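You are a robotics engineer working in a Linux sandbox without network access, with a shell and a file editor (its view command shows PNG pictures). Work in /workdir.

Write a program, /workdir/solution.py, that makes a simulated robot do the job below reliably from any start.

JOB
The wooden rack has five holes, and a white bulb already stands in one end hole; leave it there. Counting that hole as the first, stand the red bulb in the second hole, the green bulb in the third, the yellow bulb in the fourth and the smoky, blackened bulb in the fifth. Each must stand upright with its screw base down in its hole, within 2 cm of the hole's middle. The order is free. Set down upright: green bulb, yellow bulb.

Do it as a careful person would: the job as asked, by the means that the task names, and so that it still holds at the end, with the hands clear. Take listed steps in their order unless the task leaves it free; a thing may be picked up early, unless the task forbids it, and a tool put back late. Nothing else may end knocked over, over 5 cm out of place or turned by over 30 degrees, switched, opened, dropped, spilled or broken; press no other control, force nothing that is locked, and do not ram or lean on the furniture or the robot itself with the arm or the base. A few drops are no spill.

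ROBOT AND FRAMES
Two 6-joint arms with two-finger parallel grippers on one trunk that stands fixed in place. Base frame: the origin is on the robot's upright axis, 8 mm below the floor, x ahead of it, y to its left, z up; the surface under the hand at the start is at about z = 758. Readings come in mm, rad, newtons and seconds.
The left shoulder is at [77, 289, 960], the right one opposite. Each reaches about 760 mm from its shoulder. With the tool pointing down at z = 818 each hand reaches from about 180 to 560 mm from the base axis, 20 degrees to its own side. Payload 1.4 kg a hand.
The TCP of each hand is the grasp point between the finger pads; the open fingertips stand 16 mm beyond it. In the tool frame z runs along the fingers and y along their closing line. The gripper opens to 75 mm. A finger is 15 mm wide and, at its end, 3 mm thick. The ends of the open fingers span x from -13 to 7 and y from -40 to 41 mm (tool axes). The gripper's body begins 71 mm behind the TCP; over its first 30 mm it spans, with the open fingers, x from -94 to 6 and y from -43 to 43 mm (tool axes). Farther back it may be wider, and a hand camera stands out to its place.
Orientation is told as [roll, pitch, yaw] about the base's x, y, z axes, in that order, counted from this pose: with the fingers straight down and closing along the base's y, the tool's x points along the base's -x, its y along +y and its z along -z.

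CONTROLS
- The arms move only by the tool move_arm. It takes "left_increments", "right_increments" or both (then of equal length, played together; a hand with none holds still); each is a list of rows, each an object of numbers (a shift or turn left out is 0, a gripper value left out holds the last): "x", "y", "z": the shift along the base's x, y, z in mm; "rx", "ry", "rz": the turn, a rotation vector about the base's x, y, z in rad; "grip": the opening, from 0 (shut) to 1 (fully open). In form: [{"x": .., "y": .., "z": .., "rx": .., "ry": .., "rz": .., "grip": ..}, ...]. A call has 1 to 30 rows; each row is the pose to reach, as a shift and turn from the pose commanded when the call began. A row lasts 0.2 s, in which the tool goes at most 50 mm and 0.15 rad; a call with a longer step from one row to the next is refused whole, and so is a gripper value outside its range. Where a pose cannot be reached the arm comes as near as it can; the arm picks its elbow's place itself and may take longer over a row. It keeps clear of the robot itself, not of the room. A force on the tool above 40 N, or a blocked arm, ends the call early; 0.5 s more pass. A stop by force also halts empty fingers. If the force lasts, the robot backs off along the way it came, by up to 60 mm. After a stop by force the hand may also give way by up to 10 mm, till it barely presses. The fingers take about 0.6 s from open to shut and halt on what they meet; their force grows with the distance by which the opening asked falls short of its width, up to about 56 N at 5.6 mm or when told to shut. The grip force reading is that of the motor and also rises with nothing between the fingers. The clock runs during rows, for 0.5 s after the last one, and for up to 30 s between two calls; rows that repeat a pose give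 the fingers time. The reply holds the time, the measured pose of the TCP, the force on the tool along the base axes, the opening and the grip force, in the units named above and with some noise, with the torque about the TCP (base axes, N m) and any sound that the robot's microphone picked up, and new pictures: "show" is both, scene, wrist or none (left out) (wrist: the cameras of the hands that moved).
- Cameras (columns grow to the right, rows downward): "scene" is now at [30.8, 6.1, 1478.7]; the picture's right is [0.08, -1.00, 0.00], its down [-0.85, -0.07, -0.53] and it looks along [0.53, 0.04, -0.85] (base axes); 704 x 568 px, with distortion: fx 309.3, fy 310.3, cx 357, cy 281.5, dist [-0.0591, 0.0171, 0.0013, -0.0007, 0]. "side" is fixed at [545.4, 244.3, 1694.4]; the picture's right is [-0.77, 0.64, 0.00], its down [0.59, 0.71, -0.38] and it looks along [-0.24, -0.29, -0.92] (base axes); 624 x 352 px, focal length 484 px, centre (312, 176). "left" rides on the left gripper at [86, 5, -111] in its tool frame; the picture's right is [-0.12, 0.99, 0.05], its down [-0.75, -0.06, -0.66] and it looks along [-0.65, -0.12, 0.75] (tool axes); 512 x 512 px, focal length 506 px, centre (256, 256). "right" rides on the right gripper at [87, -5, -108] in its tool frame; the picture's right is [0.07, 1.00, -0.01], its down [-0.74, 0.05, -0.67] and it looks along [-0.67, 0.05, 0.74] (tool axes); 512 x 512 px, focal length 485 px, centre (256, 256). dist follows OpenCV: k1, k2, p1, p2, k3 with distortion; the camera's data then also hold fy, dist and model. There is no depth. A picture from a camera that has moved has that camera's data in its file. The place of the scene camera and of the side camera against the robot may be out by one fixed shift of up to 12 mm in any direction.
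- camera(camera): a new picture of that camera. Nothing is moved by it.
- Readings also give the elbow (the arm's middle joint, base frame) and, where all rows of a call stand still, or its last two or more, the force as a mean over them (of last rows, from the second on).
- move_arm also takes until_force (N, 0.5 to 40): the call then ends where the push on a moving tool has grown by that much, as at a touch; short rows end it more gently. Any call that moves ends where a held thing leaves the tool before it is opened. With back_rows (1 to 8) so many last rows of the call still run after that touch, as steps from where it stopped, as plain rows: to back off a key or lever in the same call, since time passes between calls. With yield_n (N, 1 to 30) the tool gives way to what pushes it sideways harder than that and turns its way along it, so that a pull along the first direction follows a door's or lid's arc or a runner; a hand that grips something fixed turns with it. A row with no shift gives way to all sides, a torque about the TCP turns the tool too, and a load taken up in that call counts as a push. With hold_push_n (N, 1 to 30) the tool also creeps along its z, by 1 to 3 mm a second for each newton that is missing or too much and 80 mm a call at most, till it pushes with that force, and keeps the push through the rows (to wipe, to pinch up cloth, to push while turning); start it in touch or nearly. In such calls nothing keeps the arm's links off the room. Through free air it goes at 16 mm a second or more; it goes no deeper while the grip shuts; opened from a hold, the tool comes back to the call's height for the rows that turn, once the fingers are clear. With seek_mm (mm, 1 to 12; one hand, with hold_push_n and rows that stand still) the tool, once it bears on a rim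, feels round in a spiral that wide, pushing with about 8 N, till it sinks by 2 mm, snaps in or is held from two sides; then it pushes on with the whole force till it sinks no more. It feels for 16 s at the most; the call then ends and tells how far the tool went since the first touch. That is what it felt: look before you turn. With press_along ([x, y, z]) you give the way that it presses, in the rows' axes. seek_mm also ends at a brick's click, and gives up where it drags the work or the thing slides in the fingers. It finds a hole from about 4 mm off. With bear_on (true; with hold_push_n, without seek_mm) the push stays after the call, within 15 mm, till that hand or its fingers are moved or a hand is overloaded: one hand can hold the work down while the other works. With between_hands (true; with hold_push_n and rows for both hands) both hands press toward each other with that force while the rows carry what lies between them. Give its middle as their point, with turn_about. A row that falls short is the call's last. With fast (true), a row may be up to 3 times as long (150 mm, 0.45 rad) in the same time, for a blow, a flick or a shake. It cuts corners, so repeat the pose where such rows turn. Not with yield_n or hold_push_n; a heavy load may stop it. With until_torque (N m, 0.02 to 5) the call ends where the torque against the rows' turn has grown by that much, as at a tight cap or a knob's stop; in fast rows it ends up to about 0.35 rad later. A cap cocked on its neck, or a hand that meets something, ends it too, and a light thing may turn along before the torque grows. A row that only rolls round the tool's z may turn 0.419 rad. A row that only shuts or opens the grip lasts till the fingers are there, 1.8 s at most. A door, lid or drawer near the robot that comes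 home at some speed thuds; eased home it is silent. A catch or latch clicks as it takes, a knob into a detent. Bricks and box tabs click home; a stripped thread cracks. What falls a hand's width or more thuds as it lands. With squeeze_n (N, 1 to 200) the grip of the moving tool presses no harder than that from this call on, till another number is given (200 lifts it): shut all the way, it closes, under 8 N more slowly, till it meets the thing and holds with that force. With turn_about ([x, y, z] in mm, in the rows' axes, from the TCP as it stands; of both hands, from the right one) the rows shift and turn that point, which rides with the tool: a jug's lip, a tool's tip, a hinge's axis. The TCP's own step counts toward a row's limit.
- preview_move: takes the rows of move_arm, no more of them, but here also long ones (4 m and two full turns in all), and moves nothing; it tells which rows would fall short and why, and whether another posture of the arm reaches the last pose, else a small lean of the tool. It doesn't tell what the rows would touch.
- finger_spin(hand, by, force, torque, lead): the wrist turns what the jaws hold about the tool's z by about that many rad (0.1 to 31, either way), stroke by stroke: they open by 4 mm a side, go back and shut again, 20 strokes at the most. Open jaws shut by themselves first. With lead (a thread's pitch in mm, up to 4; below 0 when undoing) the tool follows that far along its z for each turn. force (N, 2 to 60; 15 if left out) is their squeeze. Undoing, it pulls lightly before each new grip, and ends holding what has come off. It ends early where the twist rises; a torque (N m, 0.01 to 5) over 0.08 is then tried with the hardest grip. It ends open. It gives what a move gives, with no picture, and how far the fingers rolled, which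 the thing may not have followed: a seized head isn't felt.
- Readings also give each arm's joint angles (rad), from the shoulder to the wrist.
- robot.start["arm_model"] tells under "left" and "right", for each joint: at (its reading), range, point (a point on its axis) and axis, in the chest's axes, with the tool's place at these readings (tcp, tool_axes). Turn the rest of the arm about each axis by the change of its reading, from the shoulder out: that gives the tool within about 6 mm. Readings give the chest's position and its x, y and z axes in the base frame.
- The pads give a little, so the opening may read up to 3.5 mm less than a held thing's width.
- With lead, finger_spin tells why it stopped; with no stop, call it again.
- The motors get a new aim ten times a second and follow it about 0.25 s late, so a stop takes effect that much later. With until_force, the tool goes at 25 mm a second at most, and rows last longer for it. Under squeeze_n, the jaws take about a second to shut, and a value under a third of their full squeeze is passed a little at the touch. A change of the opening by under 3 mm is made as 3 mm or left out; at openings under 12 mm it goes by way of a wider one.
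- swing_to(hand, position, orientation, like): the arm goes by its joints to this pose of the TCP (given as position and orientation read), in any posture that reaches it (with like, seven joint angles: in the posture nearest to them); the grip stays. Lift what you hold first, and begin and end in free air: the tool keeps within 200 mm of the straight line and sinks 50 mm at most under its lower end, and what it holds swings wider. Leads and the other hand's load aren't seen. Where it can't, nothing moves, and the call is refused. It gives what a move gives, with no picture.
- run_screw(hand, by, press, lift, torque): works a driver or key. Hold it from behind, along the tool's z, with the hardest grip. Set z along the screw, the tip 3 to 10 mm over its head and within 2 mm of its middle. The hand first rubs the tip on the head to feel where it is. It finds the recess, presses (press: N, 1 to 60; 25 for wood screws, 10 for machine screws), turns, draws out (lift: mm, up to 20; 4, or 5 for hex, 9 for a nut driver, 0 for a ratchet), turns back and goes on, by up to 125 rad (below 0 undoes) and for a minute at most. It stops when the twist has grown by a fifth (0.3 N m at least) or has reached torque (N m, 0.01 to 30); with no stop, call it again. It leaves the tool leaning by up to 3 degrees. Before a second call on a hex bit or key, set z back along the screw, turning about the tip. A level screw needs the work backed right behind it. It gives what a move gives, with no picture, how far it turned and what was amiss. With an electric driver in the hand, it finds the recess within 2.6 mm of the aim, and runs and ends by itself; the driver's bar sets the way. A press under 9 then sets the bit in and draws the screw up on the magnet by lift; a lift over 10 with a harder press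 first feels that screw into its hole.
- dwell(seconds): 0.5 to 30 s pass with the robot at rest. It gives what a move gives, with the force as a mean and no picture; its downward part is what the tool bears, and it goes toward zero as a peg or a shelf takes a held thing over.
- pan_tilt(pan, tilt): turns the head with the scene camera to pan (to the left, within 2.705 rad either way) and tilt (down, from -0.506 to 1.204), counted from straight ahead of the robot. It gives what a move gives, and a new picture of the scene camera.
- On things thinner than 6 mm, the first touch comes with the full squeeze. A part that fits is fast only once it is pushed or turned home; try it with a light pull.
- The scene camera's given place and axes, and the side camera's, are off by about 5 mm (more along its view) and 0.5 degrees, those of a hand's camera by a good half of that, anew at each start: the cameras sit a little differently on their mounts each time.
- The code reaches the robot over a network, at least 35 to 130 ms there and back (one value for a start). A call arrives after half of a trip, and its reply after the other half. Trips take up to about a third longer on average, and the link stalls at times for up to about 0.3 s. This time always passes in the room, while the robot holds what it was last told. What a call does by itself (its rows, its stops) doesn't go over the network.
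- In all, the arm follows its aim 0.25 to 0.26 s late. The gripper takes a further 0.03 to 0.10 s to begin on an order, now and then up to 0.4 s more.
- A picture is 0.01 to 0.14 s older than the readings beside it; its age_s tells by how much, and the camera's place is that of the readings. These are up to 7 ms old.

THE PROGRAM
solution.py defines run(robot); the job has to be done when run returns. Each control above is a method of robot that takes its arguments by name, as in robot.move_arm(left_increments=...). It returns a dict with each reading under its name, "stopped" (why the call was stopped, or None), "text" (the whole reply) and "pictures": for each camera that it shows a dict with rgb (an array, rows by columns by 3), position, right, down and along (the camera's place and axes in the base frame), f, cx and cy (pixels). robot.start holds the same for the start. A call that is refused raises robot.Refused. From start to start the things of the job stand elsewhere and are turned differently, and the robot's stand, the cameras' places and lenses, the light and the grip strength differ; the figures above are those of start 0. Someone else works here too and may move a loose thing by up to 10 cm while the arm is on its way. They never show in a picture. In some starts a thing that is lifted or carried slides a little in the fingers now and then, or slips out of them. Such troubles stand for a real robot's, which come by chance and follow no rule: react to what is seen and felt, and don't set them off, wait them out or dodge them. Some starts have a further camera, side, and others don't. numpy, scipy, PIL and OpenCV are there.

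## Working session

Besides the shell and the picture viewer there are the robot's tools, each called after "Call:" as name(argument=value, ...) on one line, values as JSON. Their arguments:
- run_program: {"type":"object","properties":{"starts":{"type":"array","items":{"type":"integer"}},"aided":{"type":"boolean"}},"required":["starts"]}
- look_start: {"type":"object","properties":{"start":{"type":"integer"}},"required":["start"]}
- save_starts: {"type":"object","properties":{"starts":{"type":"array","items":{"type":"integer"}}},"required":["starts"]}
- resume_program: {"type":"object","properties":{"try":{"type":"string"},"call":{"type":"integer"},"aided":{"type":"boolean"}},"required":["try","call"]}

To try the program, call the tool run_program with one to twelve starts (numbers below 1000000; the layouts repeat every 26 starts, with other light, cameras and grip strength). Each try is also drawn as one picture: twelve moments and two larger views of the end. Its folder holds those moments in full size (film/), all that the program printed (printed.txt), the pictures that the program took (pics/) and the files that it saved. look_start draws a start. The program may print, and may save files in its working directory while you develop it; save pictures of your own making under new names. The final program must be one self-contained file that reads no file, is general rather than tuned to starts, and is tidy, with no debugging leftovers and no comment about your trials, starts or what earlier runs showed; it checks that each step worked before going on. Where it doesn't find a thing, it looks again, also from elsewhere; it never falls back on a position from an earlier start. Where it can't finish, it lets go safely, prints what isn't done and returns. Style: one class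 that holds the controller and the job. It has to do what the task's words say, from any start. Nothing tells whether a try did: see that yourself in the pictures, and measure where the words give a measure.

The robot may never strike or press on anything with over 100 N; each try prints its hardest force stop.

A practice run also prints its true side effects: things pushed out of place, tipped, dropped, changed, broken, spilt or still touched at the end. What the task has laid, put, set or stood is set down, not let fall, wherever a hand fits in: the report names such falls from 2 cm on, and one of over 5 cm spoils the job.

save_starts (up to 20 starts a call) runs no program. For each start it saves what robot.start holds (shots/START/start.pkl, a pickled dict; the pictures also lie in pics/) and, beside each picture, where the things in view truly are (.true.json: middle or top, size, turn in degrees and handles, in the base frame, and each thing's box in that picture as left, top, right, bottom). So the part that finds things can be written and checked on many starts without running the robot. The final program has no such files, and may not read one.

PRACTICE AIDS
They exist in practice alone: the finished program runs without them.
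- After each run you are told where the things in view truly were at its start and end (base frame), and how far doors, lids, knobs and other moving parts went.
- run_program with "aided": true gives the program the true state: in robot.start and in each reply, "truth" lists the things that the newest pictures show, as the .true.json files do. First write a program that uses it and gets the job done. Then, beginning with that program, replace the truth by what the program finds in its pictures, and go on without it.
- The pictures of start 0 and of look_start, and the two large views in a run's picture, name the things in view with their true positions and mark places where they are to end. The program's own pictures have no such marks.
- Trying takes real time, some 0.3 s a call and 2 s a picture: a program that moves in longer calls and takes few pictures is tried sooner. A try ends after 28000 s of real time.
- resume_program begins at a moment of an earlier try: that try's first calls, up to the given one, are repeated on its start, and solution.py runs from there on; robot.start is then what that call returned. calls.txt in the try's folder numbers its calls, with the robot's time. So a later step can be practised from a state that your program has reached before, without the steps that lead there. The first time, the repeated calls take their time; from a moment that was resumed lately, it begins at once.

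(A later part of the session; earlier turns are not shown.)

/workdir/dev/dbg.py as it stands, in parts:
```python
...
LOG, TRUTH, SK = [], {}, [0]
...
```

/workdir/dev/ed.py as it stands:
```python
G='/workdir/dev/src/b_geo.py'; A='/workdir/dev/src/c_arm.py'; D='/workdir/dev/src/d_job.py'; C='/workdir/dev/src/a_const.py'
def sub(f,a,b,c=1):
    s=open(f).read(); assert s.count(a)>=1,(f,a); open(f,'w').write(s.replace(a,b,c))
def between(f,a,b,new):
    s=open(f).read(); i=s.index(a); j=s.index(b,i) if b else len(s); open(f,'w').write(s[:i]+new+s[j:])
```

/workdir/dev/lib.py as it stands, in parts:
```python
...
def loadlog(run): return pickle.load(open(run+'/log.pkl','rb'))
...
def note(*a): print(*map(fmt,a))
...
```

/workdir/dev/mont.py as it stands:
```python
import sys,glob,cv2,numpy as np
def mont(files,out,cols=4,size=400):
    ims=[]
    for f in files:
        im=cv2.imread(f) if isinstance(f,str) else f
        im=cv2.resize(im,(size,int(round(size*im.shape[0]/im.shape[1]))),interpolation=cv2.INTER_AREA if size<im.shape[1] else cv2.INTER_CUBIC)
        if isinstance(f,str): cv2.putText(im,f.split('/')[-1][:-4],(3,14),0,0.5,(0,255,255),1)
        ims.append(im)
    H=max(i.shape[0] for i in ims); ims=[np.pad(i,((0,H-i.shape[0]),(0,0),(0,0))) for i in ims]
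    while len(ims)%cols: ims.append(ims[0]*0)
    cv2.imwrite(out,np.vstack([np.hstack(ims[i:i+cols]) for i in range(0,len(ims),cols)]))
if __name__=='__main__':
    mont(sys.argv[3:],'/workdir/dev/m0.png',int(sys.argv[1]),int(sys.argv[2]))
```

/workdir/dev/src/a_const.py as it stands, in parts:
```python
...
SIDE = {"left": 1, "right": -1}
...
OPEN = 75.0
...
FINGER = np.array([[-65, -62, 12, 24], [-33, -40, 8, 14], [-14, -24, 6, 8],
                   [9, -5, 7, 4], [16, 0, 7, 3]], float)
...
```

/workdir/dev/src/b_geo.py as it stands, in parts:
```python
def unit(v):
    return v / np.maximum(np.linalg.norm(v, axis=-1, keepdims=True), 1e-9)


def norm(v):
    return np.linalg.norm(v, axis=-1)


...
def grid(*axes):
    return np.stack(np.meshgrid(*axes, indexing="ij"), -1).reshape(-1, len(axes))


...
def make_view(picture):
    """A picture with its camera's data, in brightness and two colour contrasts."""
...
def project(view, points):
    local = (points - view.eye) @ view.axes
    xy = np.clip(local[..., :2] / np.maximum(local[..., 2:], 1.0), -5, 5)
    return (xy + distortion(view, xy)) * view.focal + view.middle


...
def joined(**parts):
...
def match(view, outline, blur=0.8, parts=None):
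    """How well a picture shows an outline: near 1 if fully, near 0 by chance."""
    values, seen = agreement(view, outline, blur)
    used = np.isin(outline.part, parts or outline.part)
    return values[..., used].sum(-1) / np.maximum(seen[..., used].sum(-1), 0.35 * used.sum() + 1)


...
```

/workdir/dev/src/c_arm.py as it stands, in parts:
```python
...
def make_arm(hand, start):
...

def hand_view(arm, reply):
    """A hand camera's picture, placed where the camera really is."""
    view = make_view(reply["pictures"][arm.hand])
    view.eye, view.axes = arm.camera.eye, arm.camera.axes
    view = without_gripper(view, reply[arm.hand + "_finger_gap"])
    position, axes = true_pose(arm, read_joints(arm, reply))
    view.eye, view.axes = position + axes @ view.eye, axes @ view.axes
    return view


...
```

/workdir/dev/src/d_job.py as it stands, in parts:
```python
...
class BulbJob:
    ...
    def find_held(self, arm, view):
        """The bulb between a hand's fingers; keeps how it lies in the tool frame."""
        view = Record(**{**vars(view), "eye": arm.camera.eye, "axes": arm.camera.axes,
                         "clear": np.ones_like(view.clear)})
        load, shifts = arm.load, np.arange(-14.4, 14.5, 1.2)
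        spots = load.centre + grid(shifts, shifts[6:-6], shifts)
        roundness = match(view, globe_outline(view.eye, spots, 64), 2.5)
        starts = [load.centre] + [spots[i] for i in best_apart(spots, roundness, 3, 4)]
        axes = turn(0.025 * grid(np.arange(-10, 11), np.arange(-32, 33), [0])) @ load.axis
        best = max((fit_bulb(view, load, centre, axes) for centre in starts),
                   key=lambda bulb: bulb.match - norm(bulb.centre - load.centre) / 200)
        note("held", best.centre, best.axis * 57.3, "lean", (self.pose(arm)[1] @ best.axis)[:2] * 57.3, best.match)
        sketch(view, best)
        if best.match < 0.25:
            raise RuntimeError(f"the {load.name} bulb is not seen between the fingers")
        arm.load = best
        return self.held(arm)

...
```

Call:
run_program(starts=[3,53,63,34,35,38])

```text
start 3: the program ran to its end; ended at 293 s after 85 calls; force stops 0; side effects: none; picture: runs/013_start3/film.png
truly, at the start (base frame, mm): red bulb middle [423.0, 263.0, 799.0], turned 172.0 degrees; wooden bulb rack middle [497.0, -2.0, 762.0], turned -89.0 degrees; green bulb middle [311.0, 51.0, 799.0], turned 6.0 degrees; yellow bulb middle [399.0, -22.0, 799.0], turned 92.0 degrees; blackened bulb middle [349.0, -199.0, 799.0], turned 172.0 degrees; empty hole of the bulb rack top [500.0, -138.0, 755.0], turned -89.0 degrees; white bulb middle [494.0, 134.0, 807.0], turned 39.0 degrees; test clamp lid middle [354.0, 625.0, 784.0], turned to -0.0 degrees (shut 0.0, open 100.0)
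truly, at the end (base frame, mm): red bulb middle [493.0, 67.0, 807.0], turned 149.0 degrees; wooden bulb rack middle [495.0, -3.0, 762.0], turned -89.0 degrees; green bulb middle [496.0, -3.0, 807.0], turned -16.0 degrees; yellow bulb middle [498.0, -70.0, 807.0], turned 77.0 degrees; blackened bulb middle [498.0, -139.0, 807.0], turned 172.0 degrees; empty hole of the bulb rack top [497.0, -139.0, 755.0], turned -89.0 degrees; white bulb middle [492.0, 133.0, 807.0], turned 39.0 degrees; test clamp lid middle [354.0, 625.0, 784.0], turned to -0.0 degrees (shut 0.0, open 100.0); red holder tail middle [412.0, -665.0, 752.0]; black lamp holder middle [343.0, -753.0, 766.0], turned -10.0 degrees; red wire end middle [449.0, -777.0, 749.0], turned -107.0 degrees
truly, parts that move: test clamp lid turns from 0 (shut) to 100 (open) degrees: -0 at the start, -0 to -0 on the way, -0 at the end
All bulbs stand in their holes.

start 53: the program ran to its end; ended at 429 s after 129 calls; force stops 0; side effects: none; picture: runs/013_start53/film.png
truly, at the start (base frame, mm): red bulb middle [467.0, 163.0, 797.0], turned -163.0 degrees; wooden bulb rack middle [575.0, -28.0, 761.0], turned -93.0 degrees; green bulb middle [432.0, 81.0, 797.0], turned -90.0 degrees; yellow bulb middle [442.0, -82.0, 797.0], turned -93.0 degrees; blackened bulb middle [502.0, -252.0, 797.0], turned -170.0 degrees; empty hole of the bulb rack top [568.0, -164.0, 754.0], turned -93.0 degrees; white bulb middle [581.0, 108.0, 806.0], turned 170.0 degrees; test clamp lid middle [478.0, 607.0, 782.0], turned to -0.0 degrees (shut 0.0, open 100.0)
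truly, at the end (base frame, mm): red bulb middle [572.0, 39.0, 805.0], turned -145.0 degrees; wooden bulb rack middle [571.0, -29.0, 761.0], turned -92.0 degrees; green bulb middle [571.0, -29.0, 806.0], turned -90.0 degrees; yellow bulb middle [568.0, -97.0, 806.0], turned -101.0 degrees; blackened bulb middle [565.0, -166.0, 806.0], turned -164.0 degrees; empty hole of the bulb rack top [566.0, -165.0, 754.0], turned -92.0 degrees; white bulb middle [575.0, 107.0, 805.0], turned 172.0 degrees; test clamp lid middle [478.0, 607.0, 782.0], turned to -0.0 degrees (shut 0.0, open 100.0); red holder tail middle [442.0, -683.0, 751.0]; black lamp holder middle [367.0, -766.0, 765.0], turned -14.0 degrees
truly, parts that move: test clamp lid turns from 0 (shut) to 100 (open) degrees: -0 at the start, -0 to -0 on the way, -0 at the end
All bulbs stand in their holes.

start 63: the program ran to its end; ended at 318 s after 92 calls; force stops 0; side effects: none; picture: runs/013_start63/film.png
truly, at the start (base frame, mm): red bulb middle [474.0, 232.0, 807.0], turned 3.0 degrees; wooden bulb rack middle [535.0, -53.0, 771.0], turned -94.0 degrees; green bulb middle [374.0, 63.0, 807.0], turned 4.0 degrees; yellow bulb middle [311.0, -183.0, 807.0], turned 89.0 degrees; blackened bulb middle [408.0, -192.0, 807.0], turned 173.0 degrees; empty hole of the bulb rack top [525.0, -188.0, 764.0], turned -94.0 degrees; white bulb middle [545.0, 83.0, 816.0], turned -3.0 degrees; test clamp lid middle [452.0, 585.0, 792.0], turned to -0.0 degrees (shut 0.0, open 100.0)
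truly, at the end (base frame, mm): red bulb middle [536.0, 17.0, 816.0], turned -19.0 degrees; wooden bulb rack middle [533.0, -52.0, 771.0], turned -94.0 degrees; green bulb middle [534.0, -52.0, 816.0], turned -17.0 degrees; yellow bulb middle [528.0, -121.0, 816.0], turned 90.0 degrees; blackened bulb middle [524.0, -189.0, 816.0], turned 174.0 degrees; empty hole of the bulb rack top [524.0, -188.0, 764.0], turned -94.0 degrees; white bulb middle [541.0, 83.0, 816.0], turned -2.0 degrees; test clamp lid middle [452.0, 585.0, 792.0], turned to -0.0 degrees (shut 0.0, open 100.0); red holder tail middle [388.0, -704.0, 761.0]; black lamp holder middle [311.0, -785.0, 775.0], turned -15.0 degrees
truly, parts that move: test clamp lid turns from 0 (shut) to 100 (open) degrees: -0 at the start, -0 to -0 on the way, -0 at the end
All bulbs stand in their holes.

start 34: the program ran to its end; ended at 343 s after 102 calls; force stops 0; side effects: none; picture: runs/013_start34/film.png
truly, at the start (base frame, mm): red bulb middle [551.0, 270.0, 811.0], turned -179.0 degrees; wooden bulb rack middle [546.0, 52.0, 775.0], turned -89.0 degrees; green bulb middle [363.0, 66.0, 811.0], turned 65.0 degrees; yellow bulb middle [399.0, -48.0, 811.0], turned 90.0 degrees; blackened bulb middle [478.0, -162.0, 811.0], turned 1.0 degrees; empty hole of the bulb rack top [549.0, -84.0, 768.0], turned -89.0 degrees; white bulb middle [543.0, 188.0, 820.0], turned -65.0 degrees; test clamp lid middle [406.0, 680.0, 796.0], turned to -0.0 degrees (shut 0.0, open 100.0)
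truly, at the end (base frame, mm): red bulb middle [540.0, 119.0, 820.0], turned -179.0 degrees; wooden bulb rack middle [542.0, 52.0, 775.0], turned -88.0 degrees; green bulb middle [542.0, 51.0, 820.0], turned 72.0 degrees; yellow bulb middle [543.0, -16.0, 820.0], turned 84.0 degrees; blackened bulb middle [545.0, -85.0, 820.0], turned 9.0 degrees; empty hole of the bulb rack top [546.0, -84.0, 768.0], turned -88.0 degrees; white bulb middle [536.0, 188.0, 820.0], turned -65.0 degrees; test clamp lid middle [406.0, 680.0, 796.0], turned to -0.0 degrees (shut 0.0, open 100.0); red holder tail middle [459.0, -609.0, 765.0]; black lamp holder middle [390.0, -697.0, 779.0], turned -10.0 degrees; red wire end middle [496.0, -722.0, 761.0], turned -107.0 degrees
truly, parts that move: test clamp lid turns from 0 (shut) to 100 (open) degrees: -0 at the start, -0 to -0 on the way, -0 at the end
All bulbs stand in their holes.

start 35: the program ran to its end; ended at 321 s after 91 calls; force stops 0; side effects: none; picture: runs/013_start35/film.png
truly, at the start (base frame, mm): red bulb middle [414.0, 247.0, 801.0], turned 173.0 degrees; wooden bulb rack middle [549.0, 36.0, 764.0], turned -96.0 degrees; green bulb middle [404.0, 162.0, 801.0], turned -78.0 degrees; yellow bulb middle [445.0, 13.0, 801.0], turned -10.0 degrees; blackened bulb middle [355.0, -177.0, 801.0], turned -90.0 degrees; empty hole of the bulb rack top [535.0, -99.0, 757.0], turned -96.0 degrees; white bulb middle [563.0, 171.0, 809.0], turned -25.0 degrees; test clamp lid middle [487.0, 676.0, 786.0], turned to -0.0 degrees (shut 0.0, open 100.0)
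truly, at the end (base frame, mm): red bulb middle [553.0, 104.0, 809.0], turned 166.0 degrees; wooden bulb rack middle [548.0, 36.0, 764.0], turned -95.0 degrees; green bulb middle [547.0, 37.0, 809.0], turned -86.0 degrees; yellow bulb middle [543.0, -31.0, 809.0], turned -18.0 degrees; blackened bulb middle [537.0, -100.0, 809.0], turned -90.0 degrees; empty hole of the bulb rack top [537.0, -99.0, 757.0], turned -95.0 degrees; white bulb middle [558.0, 171.0, 809.0], turned -24.0 degrees; red holder tail middle [381.0, -610.0, 754.0]; black lamp holder middle [302.0, -689.0, 768.0], turned -17.0 degrees; test clamp lid middle [487.0, 676.0, 786.0], turned to -0.0 degrees (shut 0.0, open 100.0)
truly, parts that move: test clamp lid turns from 0 (shut) to 100 (open) degrees: -0 at the start, -0 to -0 on the way, -0 at the end
All bulbs stand in their holes.

start 38: the program ran to its end; ended at 304 s after 86 calls; force stops 0; side effects: none; picture: runs/013_start38/film.png
truly, at the start (base frame, mm): red bulb middle [493.0, 345.0, 802.0], turned 82.0 degrees; wooden bulb rack middle [542.0, 12.0, 765.0], turned -94.0 degrees; green bulb middle [334.0, 77.0, 802.0], turned 157.0 degrees; yellow bulb middle [409.0, -40.0, 802.0], turned -94.0 degrees; blackened bulb middle [382.0, -122.0, 802.0], turned 81.0 degrees; empty hole of the bulb rack top [534.0, -124.0, 758.0], turned -94.0 degrees; white bulb middle [550.0, 147.0, 810.0], turned 7.0 degrees
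truly, at the end (base frame, mm): red bulb middle [544.0, 80.0, 810.0], turned 51.0 degrees; wooden bulb rack middle [541.0, 12.0, 765.0], turned -93.0 degrees; green bulb middle [541.0, 13.0, 810.0], turned 165.0 degrees; yellow bulb middle [539.0, -55.0, 810.0], turned -100.0 degrees; blackened bulb middle [535.0, -123.0, 810.0], turned 73.0 degrees; empty hole of the bulb rack top [534.0, -124.0, 758.0], turned -93.0 degrees; white bulb middle [547.0, 148.0, 810.0], turned 8.0 degrees; red holder tail middle [402.0, -641.0, 756.0]; test clamp lid middle [452.0, 648.0, 787.0], turned to -0.0 degrees (shut 0.0, open 100.0); black lamp holder middle [326.0, -723.0, 769.0], turned -14.0 degrees
truly, parts that move: test clamp lid turns from 0 (shut) to 100 (open) degrees: -0 at the start, -0 to -0 on the way, -0 at the end
All bulbs stand in their holes.
```

```bash
cd /workdir && cat > dev/stat.py <<'EOF'
import glob,re,sys,numpy as np
np.set_printoptions(suppress=True,precision=0,linewidth=200)
V=lambda s,i=0:np.array(re.findall(r'\[([^\]]*)\]',s)[i].split(),float)
for f in sorted(glob.glob('runs/%s_*/notes.txt'%sys.argv[1])):
    L=open(f).read().split('\n'); g=[];first=False;ms=[];rs=[];lo=[];fa=[0];p='';ca=[];cal=[];se=[]
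    for l in L:
        if ' loose ' in l and 'None' not in l:
            first=True; lo.append(float(re.findall(r'\] (-?\d\.\d\d)\)',l)[0])); fa+=map(float,l.split('(')[-1][:-1].split())
        if 'at grip' in l and first: g.append(V(l)); first=False
        if ' held' in l: ms.append(float(l.split()[-1]))
        if ' rack [' in l: rs.append((np.linalg.norm(V(l)),float(l.split()[-1]),float(l.split()[-2])))
        if ' PECK' in l: p+=l.split()[2][0]
        if ' carry' in l: ca.append(float(l.split()[2]))
        if ' cal ' in l: cal.append(V(l).max())
        if ' SEATED' in l: se.append(V(l)[2])
    try: print(f[5:-10],'grip',np.abs(g).max(0),'held',min(ms),'loose',min(lo),max(fa),'rack',round(max(r[0] for r in rs)),min(r[1] for r in rs),min(r[2] for r in rs),'carry',min(ca),'cal',max(cal),np.array(se),p)
    except Exception as e: print(f,e)
    for l in L:
        if re.search('TROUBLE|STOP|TRUTH|Error|None',l): print('     ',l[:200])
EOF
python dev/stat.py 013; grep -E "PECK|depth|rack|held" runs/013_start53/notes.txt | cut -c1-110 | head -90
```

```text
013_start3 grip [2. 1. 1.] held 0.4 loose 0.46 0.34 rack 7 0.48 0.81 carry 12.31 cal 4.6 [-21. -22. -20. -22.] rgys
013_start34 grip [2. 1. 2.] held 0.42 loose 0.47 0.37 rack 6 0.44 0.81 carry 12.85 cal 3.9 [-20. -19. -23. -22.] rgysss
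013_start35 grip [2. 2. 1.] held 0.45 loose 0.43 0.41 rack 9 0.34 0.8 carry 12.85 cal 4.6 [-19. -19. -19. -18.] rgys
013_start38 grip [2. 1. 2.] held 0.48 loose 0.48 0.39 rack 5 0.43 0.79 carry 14.75 cal 5.5 [-20. -22. -18. -18.] rgyys
013_start53 grip [3. 4. 2.] held 0.36 loose 0.43 0.35 rack 9 0.54 0.73 carry 17.29 cal 5.0 [-24. -21. -21. -19.] rggggyyyys
013_start63 grip [3. 6. 4.] held 0.45 loose 0.5 0.4 rack 18 0.43 0.69 carry 16.27 cal 8.6 [-22. -19. -20. -20.] rggys
#20 held [-3.  -2.5 -3.8] [ 22.1 -19.5  49.1] lean [ 0.6 -2.3] 0.62
#21 held [-3.5  2.  -5. ] [ 22.1 -19.3  49.2] lean [ 0.5 -1.9] 0.63
#22 held [-2.8 -0.5 -4.5] [ 22.3 -19.5  49.1] lean [ 0.5 -2.1] 0.61
#25 held [-2.8  2.3 -3.4] [ 22.7 -21.1  48.2] lean [-1.4 -2. ] 0.60
#25 rack [0.2 0.1 1.5] [-0.1 -0.3  0.1] 0.92 0.91
#31 PECK red 0 [ 0.9 -0.6 -2.8]
#32 depth [ 2.5 -1.7 -5.5]
#33 depth [  0.3  -2.  -18.4]
#34 depth [  2.   -2.4 -24.6]
#35 depth [  4.6  -3.2 -25.3]
#36 held [-3.5  2.3 -4. ] [ 22.9 -21.2  48.1] lean [ 1.1 -0.5] 0.45
#45 held [-3.3  0.7 -2.9] [26.5  9.4 50. ] lean [1.6 2.7] 0.64
#48 held [-3.4  3.6 -3.5] [26.4  9.3 50. ] lean [1.5 2.5] 0.54
#48 rack [1.2 3.  2.5] [ 0.3  0.1 -0.7] 0.73 0.57
#50 PECK green 0 [2.  2.6 0.4]
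#51 held [-3.5  3.6 -4.2] [26.9  9.  49.8] lean [ 0.9 -0.2] 0.54
#51 rack [-5.9 -1.3  7. ] [-0.  -0.3 -0. ] 0.96 0.63
#53 PECK green 1 [-0.8 -1.5 -7.2]
#54 depth [ 5.   3.9 -8.8]
#55 held [-4.2  3.5 -5.6] [28.4 10.6 48.6] lean [-2.2 -1.2] 0.52
#55 rack [ 1.9 -0.6 -2.1] [ 0.1 -0.2 -0.1] 0.97 0.58
#57 PECK green 2 [-0.7 -1.7 -5.4]
#58 depth [ 4.7  4.2 -7.1]
#59 held [-7.8  3.4 -4.7] [33.6 11.4 45. ] lean [-3.9 -5.5] 0.51
#59 rack [ 1.6  2.6 -4.5] [-0.3  0.2  0.3] 0.77 0.54
#64 PECK green 3 [ -0.6  -0.4 -11.5]
#65 depth [  0.4   0.1 -22.9]
#66 depth [  3.2   0.9 -24. ]
#67 held [-5.2  3.6 -7.6] [28.8 10.5 48.4] lean [3.9 5. ] 0.39
#75 held [-4.7 -3.6 -4. ] [23.3  4.7 52.1] lean [1.  2.2] 0.57
#76 held [-2.2 -0.5 -4.8] [23.6  5.1 52. ] lean [0.9 1.9] 0.59
#79 held [-2.3  4.8 -6.2] [23.5  1.3 52.2] lean [4.3 0.4] 0.57
#79 rack [-1.4  0.1  5.7] [-0.1 -0.1  0.2] 0.96 0.61
#83 PECK yellow 0 [ 1.5  1.6 -3.5]
#84 depth [ 3.3  4.  -5.1]
#85 held [-3.9  4.7 -8.3] [27.   1.1 50.5] lean [-0.9 -3.6] 0.58
#85 rack [-5.5  3.3  1.8] [0.3 0.2 0.1] 0.88 0.79
#88 PECK yellow 1 [-0.7 -0.2 -4.2]
#89 depth [ 1.8  2.3 -6. ]
#90 held [-4.3  4.7 -9.1] [27.8  1.8 50.1] lean [-1.3 -0.6] 0.55
#90 rack [ 5.8 -1.9 -3.7] [0.  0.3 0.5] 0.79 0.62
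#94 PECK yellow 2 [-0.2  0.4 -2.2]
#95 depth [ 3.   5.5 -4. ]
#96 held [ -5.5   4.8 -10.2] [31.4  2.4 47.9] lean [-2.4 -3.7] 0.50
#96 rack [ 0.3  1.2 -1.3] [-0.   0.  -0.7] 0.76 0.65
#103 PECK yellow 3 [ -1.2   2.  -12.9]
#104 depth [ -0.1   1.5 -22.4]
#105 depth [  3.    4.2 -22.9]
#106 held [ -6.1   4.8 -11.2] [31.8  3.  47.6] lean [-1.   0.6] 0.37
#115 held [-6.3 -1.8 -5.9] [23.7 -0.3 52.2] lean [1.2 1.5] 0.47
#116 held [-2.5  0.7 -3.4] [24.   0.1 52. ] lean [1.1 1.6] 0.44
#119 held [-2.4  4.4 -3.9] [24.1 -2.5 51.9] lean [3.  0.1] 0.48
#119 rack [0.9 2.8 1.1] [-0.1  0.3 -0.4] 0.77 0.67
#122 PECK smoky 0 [ -1.6  -1.3 -10.9]
#123 depth [ -2.   -1.2 -20.4]
#124 depth [ -1.8  -0.7 -20.8]
#125 held [-2.5  4.5 -3.9] [23.1 -2.7 52.4] lean [0.5 0.9] 0.36
```

```bash
cd /workdir/dev && python - <<'EOF'
from ed import *
sub(A,'''def hand_view(arm, reply):''','''def in_tool_frame(arm, view):
    """A hand camera's whole picture, placed in its tool's frame."""
    return Record(**{**vars(view), "eye": arm.camera.eye, "axes": arm.camera.axes,
                     "clear": np.ones_like(view.clear)})


def camera_offset(arm, view):
    """How far a hand's camera sits along y from the middle between the open fingers."""
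    heights = np.linspace(-20, 8, 20)
    edge = np.column_stack([np.interp(heights, FINGER[:, 0], FINGER[:, 1]), 0 * heights, heights])
    shifts, places = np.arange(-9, 9.1, 0.2), []
    for side in (1, -1):
        edges = edge + grid([0], side * OPEN / 2 + shifts, [0])[:, None]
        outline = joined(finger=(edges, unit(edge[-1] - edge[0]), True))
        places.append(shifts[match(in_tool_frame(arm, view), outline, 1.2).argmax()])
    return arm.camera.eye[1] - np.mean(places)


def hand_view(arm, reply):''')
sub(A,'''    view = make_view(reply["pictures"][arm.hand])
    view.eye, view.axes = arm.camera.eye, arm.camera.axes
''','''    view = in_tool_frame(arm, make_view(reply["pictures"][arm.hand]))
''')
sub(D,'''        view = Record(**{**vars(view), "eye": arm.camera.eye, "axes": arm.camera.axes,
                         "clear": np.ones_like(view.clear)})
        load, shifts = arm.load, np''','''        view, load, shifts = in_tool_frame(arm, view), arm.load, np''')
EOF
cd .. && cat > dev/t_fing.py <<'EOF'
from lib import *
import re
for run in sorted(glob.glob('runs/01[123]_*')):
    log=loadlog(run); N=open(run+'/notes.txt').read()
    for h in SIDE:
        arm=make_arm(h,log[0][2]); R=[x[2] for x in log if h in x[2].get('pictures',{})]
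        ys=[float(m[1].split()[1]) for m in re.findall(r'#(\d+) held \[([^\]]*)\]',N) if h in log[int(m[0])][2]['pictures'] and log[int(m[0])][2][h+'_finger_gap']<65]
        print(run[5:],h[0],np.array([arm.camera.eye[1]-camera_offset(arm,hand_view(arm,x)) for x in R[:5]]),ys and '%.1f'%np.median(ys),end=' | ' if h=='left' else '\n')
EOF
python dev/t_fing.py
```

```text
011_start0 l [0.4 0.4 0.5 0.5 0.4] 0.7 | 011_start0 r [1.4 1.4 1.4 1.4 1.3] 0.4
011_start11 l [3.2 3.2 3.2 3.2 3.2] 3.8 | 011_start11 r [-1.  -1.  -1.  -1.1 -1.1] -0.8
011_start6 l [2.3 2.2 2.2 2.4 2.3] 2.5 | 011_start6 r [-1.6 -1.6 -1.5 -1.7 -1.7] -1.9
012_start1 l [3.5 3.4 3.4 3.5 3.4] 2.5 | 012_start1 r [-0.8 -0.8 -0.8 -0.9 -0.8] -0.8
012_start10 l [0.9 0.9 0.9 0.9 0.9] 0.8 | 012_start10 r [1.3 1.3 1.3 1.3 1.2] 0.3
012_start12 l [-1.2 -1.1 -1.3 -1.2 -1.2] -1.1 | 012_start12 r [-0.7 -0.8 -0.8 -0.8 -0.9] -0.3
012_start2 l [-1.6 -1.7 -1.7 -1.6 -1.6] -2.3 | 012_start2 r [2.8 2.7 2.7 2.7 2.7] 2.8
012_start3 l [-0.9 -0.9 -0.9 -0.9 -0.8] [] | 012_start3 r [0.2 0.1 0.2 0.1 0.1] []
012_start4 l [4.2 4.3 4.1 4.2 4.3] 4.8 | 012_start4 r [1.2 1.1 1.2 1.2 1.1] 1.1
012_start5 l [-2.  -2.  -2.1 -2.  -2. ] -1.3 | 012_start5 r [2.3 2.3 2.3 2.2 2.2] 1.9
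012_start7 l [-1.  -1.  -1.  -0.9 -0.9] -0.8 | 012_start7 r [2.3 2.3 2.3 2.3 2.2] 3.2
012_start8 l [2.6 2.6 2.7 2.7 2.7] 2.5 | 012_start8 r [1. 1. 1. 1. 1.] 0.8
012_start9 l [1.9 1.9 2.  1.9 1.9] 2.9 | 012_start9 r [4.7 4.8 4.7 4.7 4.7] 4.8
013_start3 l [-0.9 -0.9 -0.9 -0.9 -0.8] -1.0 | 013_start3 r [ 0.2  0.2  0.2  0.1 -0. ] 0.6
013_start34 l [-0.6 -0.7 -0.6 -0.6 -0.6] -0.8 | 013_start34 r [0.9 0.8 0.8 0.8 0.8] 2.2
013_start35 l [-0.3 -0.3 -0.3 -0.3 -0.3] -0.2 | 013_start35 r [0.9 0.8 0.8 0.7 0.8] 1.5
013_start38 l [-0.9 -0.9 -0.9 -0.9 -0.9] -1.3 | 013_start38 r [-2.4 -2.5 -2.5 -2.6 -2.6] -2.4
013_start53 l [2.7 2.6 2.6 2.7 2.7] 2.3 | 013_start53 r [4.5 4.6 4.5 4.5 4.5] 4.5
013_start63 l [0.5 0.5 0.5 0.6 0.6] 0.7 | 013_start63 r [-1. -1. -1. -1. -1.] -0.9
```

```bash
cd /workdir && cat > dev/t_fing2.py <<'EOF'
from lib import *
ims=[]
for run in sorted(glob.glob('runs/013_*')):
    log=loadlog(run)
    for h in SIDE:
        arm=make_arm(h,log[0][2]); R=[x[2] for x in log if h in x[2].get('pictures',{})]
        arm.camera.eye[1]=camera_offset(arm,arm.camera); v=in_tool_frame(arm,hand_view(arm,R[1]))
        im=cv2.resize(v.rgb[...,::-1],None,fx=2,fy=2,interpolation=cv2.INTER_CUBIC).clip(0,255); im=(255*(im/255)**.6).astype(np.uint8)
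        for s in (1,-1):
            for col,c in ((1,(0,0,255)),(2,(0,255,0))):
                P=project(v,np.c_[FINGER[:,col],s*37.5+0*FINGER[:,0],FINGER[:,0]]); cv2.polylines(im,[np.round(P*2+.5).astype(np.int32)],False,c,1,cv2.LINE_AA)
        for s in (-1,1):
            q=(project(v,np.array([0,s*37.5,0]))*2).astype(int); ims.append(np.pad(im,((0,0),(100,100),(0,0)))[q[1]-110:q[1]+130,q[0]:q[0]+200])
mont(ims,'dev/m0.png',8,200)
EOF
python dev/t_fing2.py
```

```text
(no output)
```

View /workdir/dev/m0.png

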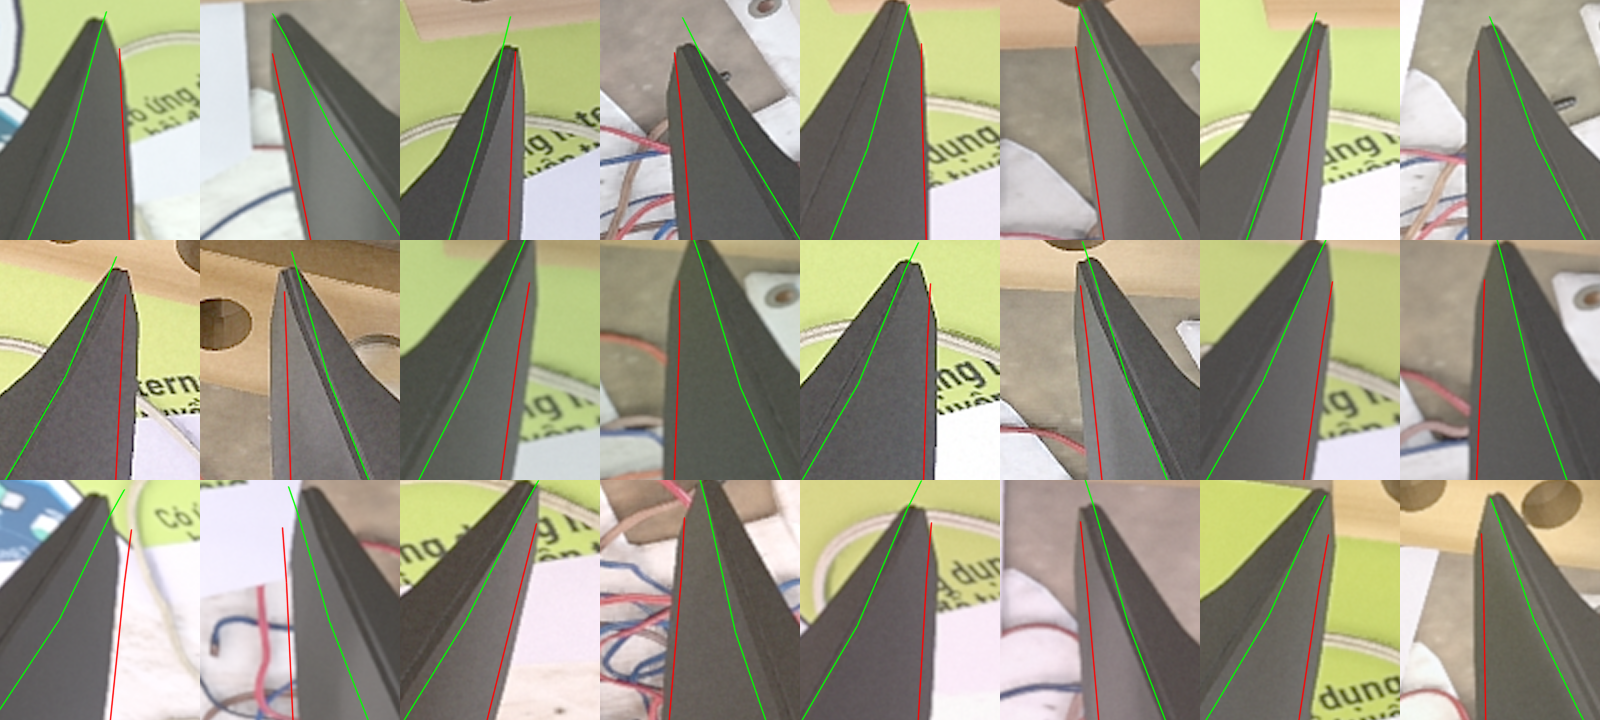

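```bash
cd /workdir/dev && python - <<'EOF'
from ed import *
between(A,'def camera_offset(','def hand_view(','''def camera_place(camera, gap):
    """Where a hand camera really sits in the tool frame, told by the fingers' inner edges."""
    heights = np.linspace(-20, 8, 20)
    edge = np.column_stack([np.interp(heights, FINGER[:, 0], FINGER[:, 1]), 0 * heights, heights])
    places = np.outer([1, -1], gap / 2 + np.arange(-9, 9.1, 0.1))
    edges = edge + np.multiply.outer(places, [[0, 1, 0]])
    matches = match(camera, joined(finger=(edges, unit(edge[-1] - edge[0]), True)), 1.2)
    if matches.max(1).min() < 0.4:
        return camera.eye
    plus, minus = places[[0, 1], matches.argmax(1)]
    from_edges = camera.eye - edge.mean(0) - [0, (plus + minus) / 2, 0]
    note("camera", (plus + minus) / 2, (plus - minus) / 2, matches.max(1).min())
    return edge.mean(0) + from_edges * gap / (plus - minus)


''')
EOF
cd .. && cat > dev/t_fing.py <<'EOF'
from lib import *
import lib
N=[];lib.note=lambda *a:N.append(a[1:]);E=[];RK=[]
for run in sorted(glob.glob('runs/01[123]_*')+glob.glob('runs/007_*')):
    log=loadlog(run)
    for h in SIDE:
        arm=make_arm(h,log[0][2]); E.append(camera_place(arm.camera,log[0][2][h+'_finger_gap'])-arm.camera.eye)
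N=np.array(N);E=np.array(E); print(np.sort(N[:,1]),np.sort(N[:,2])[:5]*100,E.mean(0),E.std(0),np.sort(norm(E)))
EOF
python dev/t_fing.py
```

```text
[34.9 35.2 35.5 35.5 35.5 35.5 35.5 35.7 35.8 35.8 35.8 35.9 35.9 35.9 36.  36.  36.  36.  36.1 36.2 36.3 36.3 36.3 36.4 36.5 36.6 36.6 36.6 36.6 36.6 36.6 36.6 36.6 36.8 36.9 37.  37.  37.  37.1
 37.1 37.1 37.1 37.2 37.2 37.2 37.3 37.3 37.4 37.7 37.7 38.  38.  38.1 38.4] [55.3 60.1 62.  62.1 63.1] [ 2.5 -0.9 -2.5] [2.2 2.  2.2] [0.8 1.2 1.3 1.5 1.5 1.9 2.  2.  2.2 2.3 2.4 2.4 2.9 3.2 3.2 3.3 3.3 3.5 3.5 3.5 3.5 3.6 3.6 3.8 4.4 4.4 4.5 4.7 4.7 5.  5.1 5.3 5.4 5.6 5.8 5.8 5.9 5.9 6.  6.2 6.2 6.3 6.6 6.7 6.8 7.2 7.3 8.  8.
 8.2 8.2 8.2 9.8 9.9]
```

```bash
cd /workdir/dev; ls; wc -l src/*.py; cat mk.sh dbg.py x5.py ed.py stat.py
```

```text
ba.py
bobs.pkl
cal.pkl
chk.py
dbg.py
ed.py
fitj.py
fitk.py
fitk2.py
head.py
head2.py
jf.py
kin.py
lay.py
lib.py
m0.png
m1.png
mk.sh
mont.py
obs.pkl
p075.png
p076.png
prof.py
src
src_v1
stat.py
t_bulb.py
t_c11.py
t_c11b.py
t_cal.py
t_cal2.py
t_cal3.py
t_crop.py
t_fing.py
t_fing2.py
t_full.py
t_head.py
t_held.py
t_j.py
t_plan.py
t_seat.py
t_smoky.py
t_stiff.py
x1.py
x2.py
x3.py
x4.py
x5.py
   63 src/a_const.py
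  443 src/b_geo.py
  167 src/c_arm.py
  653 src/d_job.py
 1326 total
#!/bin/bash
cd /workdir; (for f in dev/src/*.py dev/dbg.py dev/$1.py; do cat $f; echo; done) > solution.py; python -c "import ast;ast.parse(open('solution.py').read())"


# ---- development only ----
import pickle, time, traceback
np.set_printoptions(suppress=True, precision=1, linewidth=220, legacy="1.25")
LOG, TRUTH, SK = [], {}, [0]
TN = {'red': 'red bulb', 'green': 'green bulb', 'yellow': 'yellow bulb', 'smoky': 'blackened bulb', 'white': 'white bulb'}
def fmt(a):
    if isinstance(a, float): return '%.2f' % a
    if isinstance(a, (list, tuple)): return '(' + ' '.join(map(fmt, a)) + ')'
    return str(a)
def note(*a):
    with open('notes.txt', 'a') as f: print('#%d' % (len(LOG) - 1), *map(fmt, a), file=f)
def sketch(view, bulb=None, rack=None, holes=()):
    im = (view.rgb[..., ::-1] * (0.8 + 0.2 * view.clear[..., None])).astype(np.uint8).copy()
    full = Record(**{**vars(view), 'clear': np.ones_like(view.clear)})
    for v, o, col in ((full, bulb and bulb_outline(view.eye, bulb.centre, bulb.axis, bulb.name == 'smoky'), (255, 0, 255)), (view, rack and rack_outline(view.eye, rack.centre, rack.axes, holes), (255, 255, 0))):
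        if o:
            p, n, s = in_picture(v, o)
            for q in p[s]: cv2.circle(im, tuple(np.round(q * 8).astype(int)), 6, col, -1, cv2.LINE_AA, 3)
    cv2.imwrite('sk%03d.png' % (len(LOG) - 1), im)
class Spy:
    def __init__(s, robot):
        s.r, s.start, s.Refused = robot, robot.start, robot.Refused; LOG.append(('start', {}, robot.start)); s.see(robot.start)
    def see(s, r):
        for t in r.get('truth', []):
            o = TRUTH.get(t['name'])
            if o and 'centre' in t and ('bulb' in t['name']) and norm(np.array(o['centre']) - t['centre']) > 6 and min(norm(np.array(r.get(h + '_position', [0, 0, 0])) - t['centre']) + (r.get(h + '_finger_gap', 0) > 65) * 99 for h in SIDE) > 60:
                note('TRUTH moved', t['name'], o['centre'], t['centre'], t.get('tilt'))
            TRUTH[t['name']] = t
    def __getattr__(s, name):
        def f(**k):
            r = getattr(s.r, name)(**k); LOG.append((name, k, r)); s.see(r)
            if r.get("stopped") or any(w in r.get("text", "") for w in ("sound", "reach", "heard")): note("STOP/SOUND", r.get("stopped"), [l for l in r["text"].split("\n") if any(w in l for w in ("sound", "reach", "heard", "command"))])
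            return r
        return f
def wrapped(main):
    def run(robot):
        try: main(Spy(robot))
        except Exception: print(traceback.format_exc()); note(traceback.format_exc())
        finally: pickle.dump(LOG, open('log.pkl', 'wb'))
    return run
run = wrapped(run)
G='/workdir/dev/src/b_geo.py'; A='/workdir/dev/src/c_arm.py'; D='/workdir/dev/src/d_job.py'; C='/workdir/dev/src/a_const.py'
def sub(f,a,b,c=1):
    s=open(f).read(); assert s.count(a)>=1,(f,a); open(f,'w').write(s.replace(a,b,c))
def between(f,a,b,new):
    s=open(f).read(); i=s.index(a); j=s.index(b,i) if b else len(s); open(f,'w').write(s[:i]+new+s[j:])
import glob,re,sys,numpy as np
np.set_printoptions(suppress=True,precision=0,linewidth=200)
V=lambda s,i=0:np.array(re.findall(r'\[([^\]]*)\]',s)[i].split(),float)
for f in sorted(glob.glob('runs/%s_*/notes.txt'%sys.argv[1])):
    L=open(f).read().split('\n'); g=[];first=False;ms=[];rs=[];lo=[];fa=[0];p='';ca=[];cal=[];se=[]
    for l in L:
        if ' loose ' in l and 'None' not in l:
            first=True; lo.append(float(re.findall(r'\] (-?\d\.\d\d)\)',l)[0])); fa+=map(float,l.split('(')[-1][:-1].split())
        if 'at grip' in l and first: g.append(V(l)); first=False
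        if ' held' in l: ms.append(float(l.split()[-1]))
        if ' rack [' in l: rs.append((np.linalg.norm(V(l)),float(l.split()[-1]),float(l.split()[-2])))
        if ' PECK' in l: p+=l.split()[2][0]
        if ' carry' in l: ca.append(float(l.split()[2]))
        if ' cal ' in l: cal.append(V(l).max())
        if ' SEATED' in l: se.append(V(l)[2])
    try: print(f[5:-10],'grip',np.abs(g).max(0),'held',min(ms),'loose',min(lo),max(fa),'rack',round(max(r[0] for r in rs)),min(r[1] for r in rs),min(r[2] for r in rs),'carry',min(ca),'cal',max(cal),np.array(se),p)
    except Exception as e: print(f,e)
    for l in L:
        if re.search('TROUBLE|STOP|TRUTH|Error|None',l): print('     ',l[:200])
```

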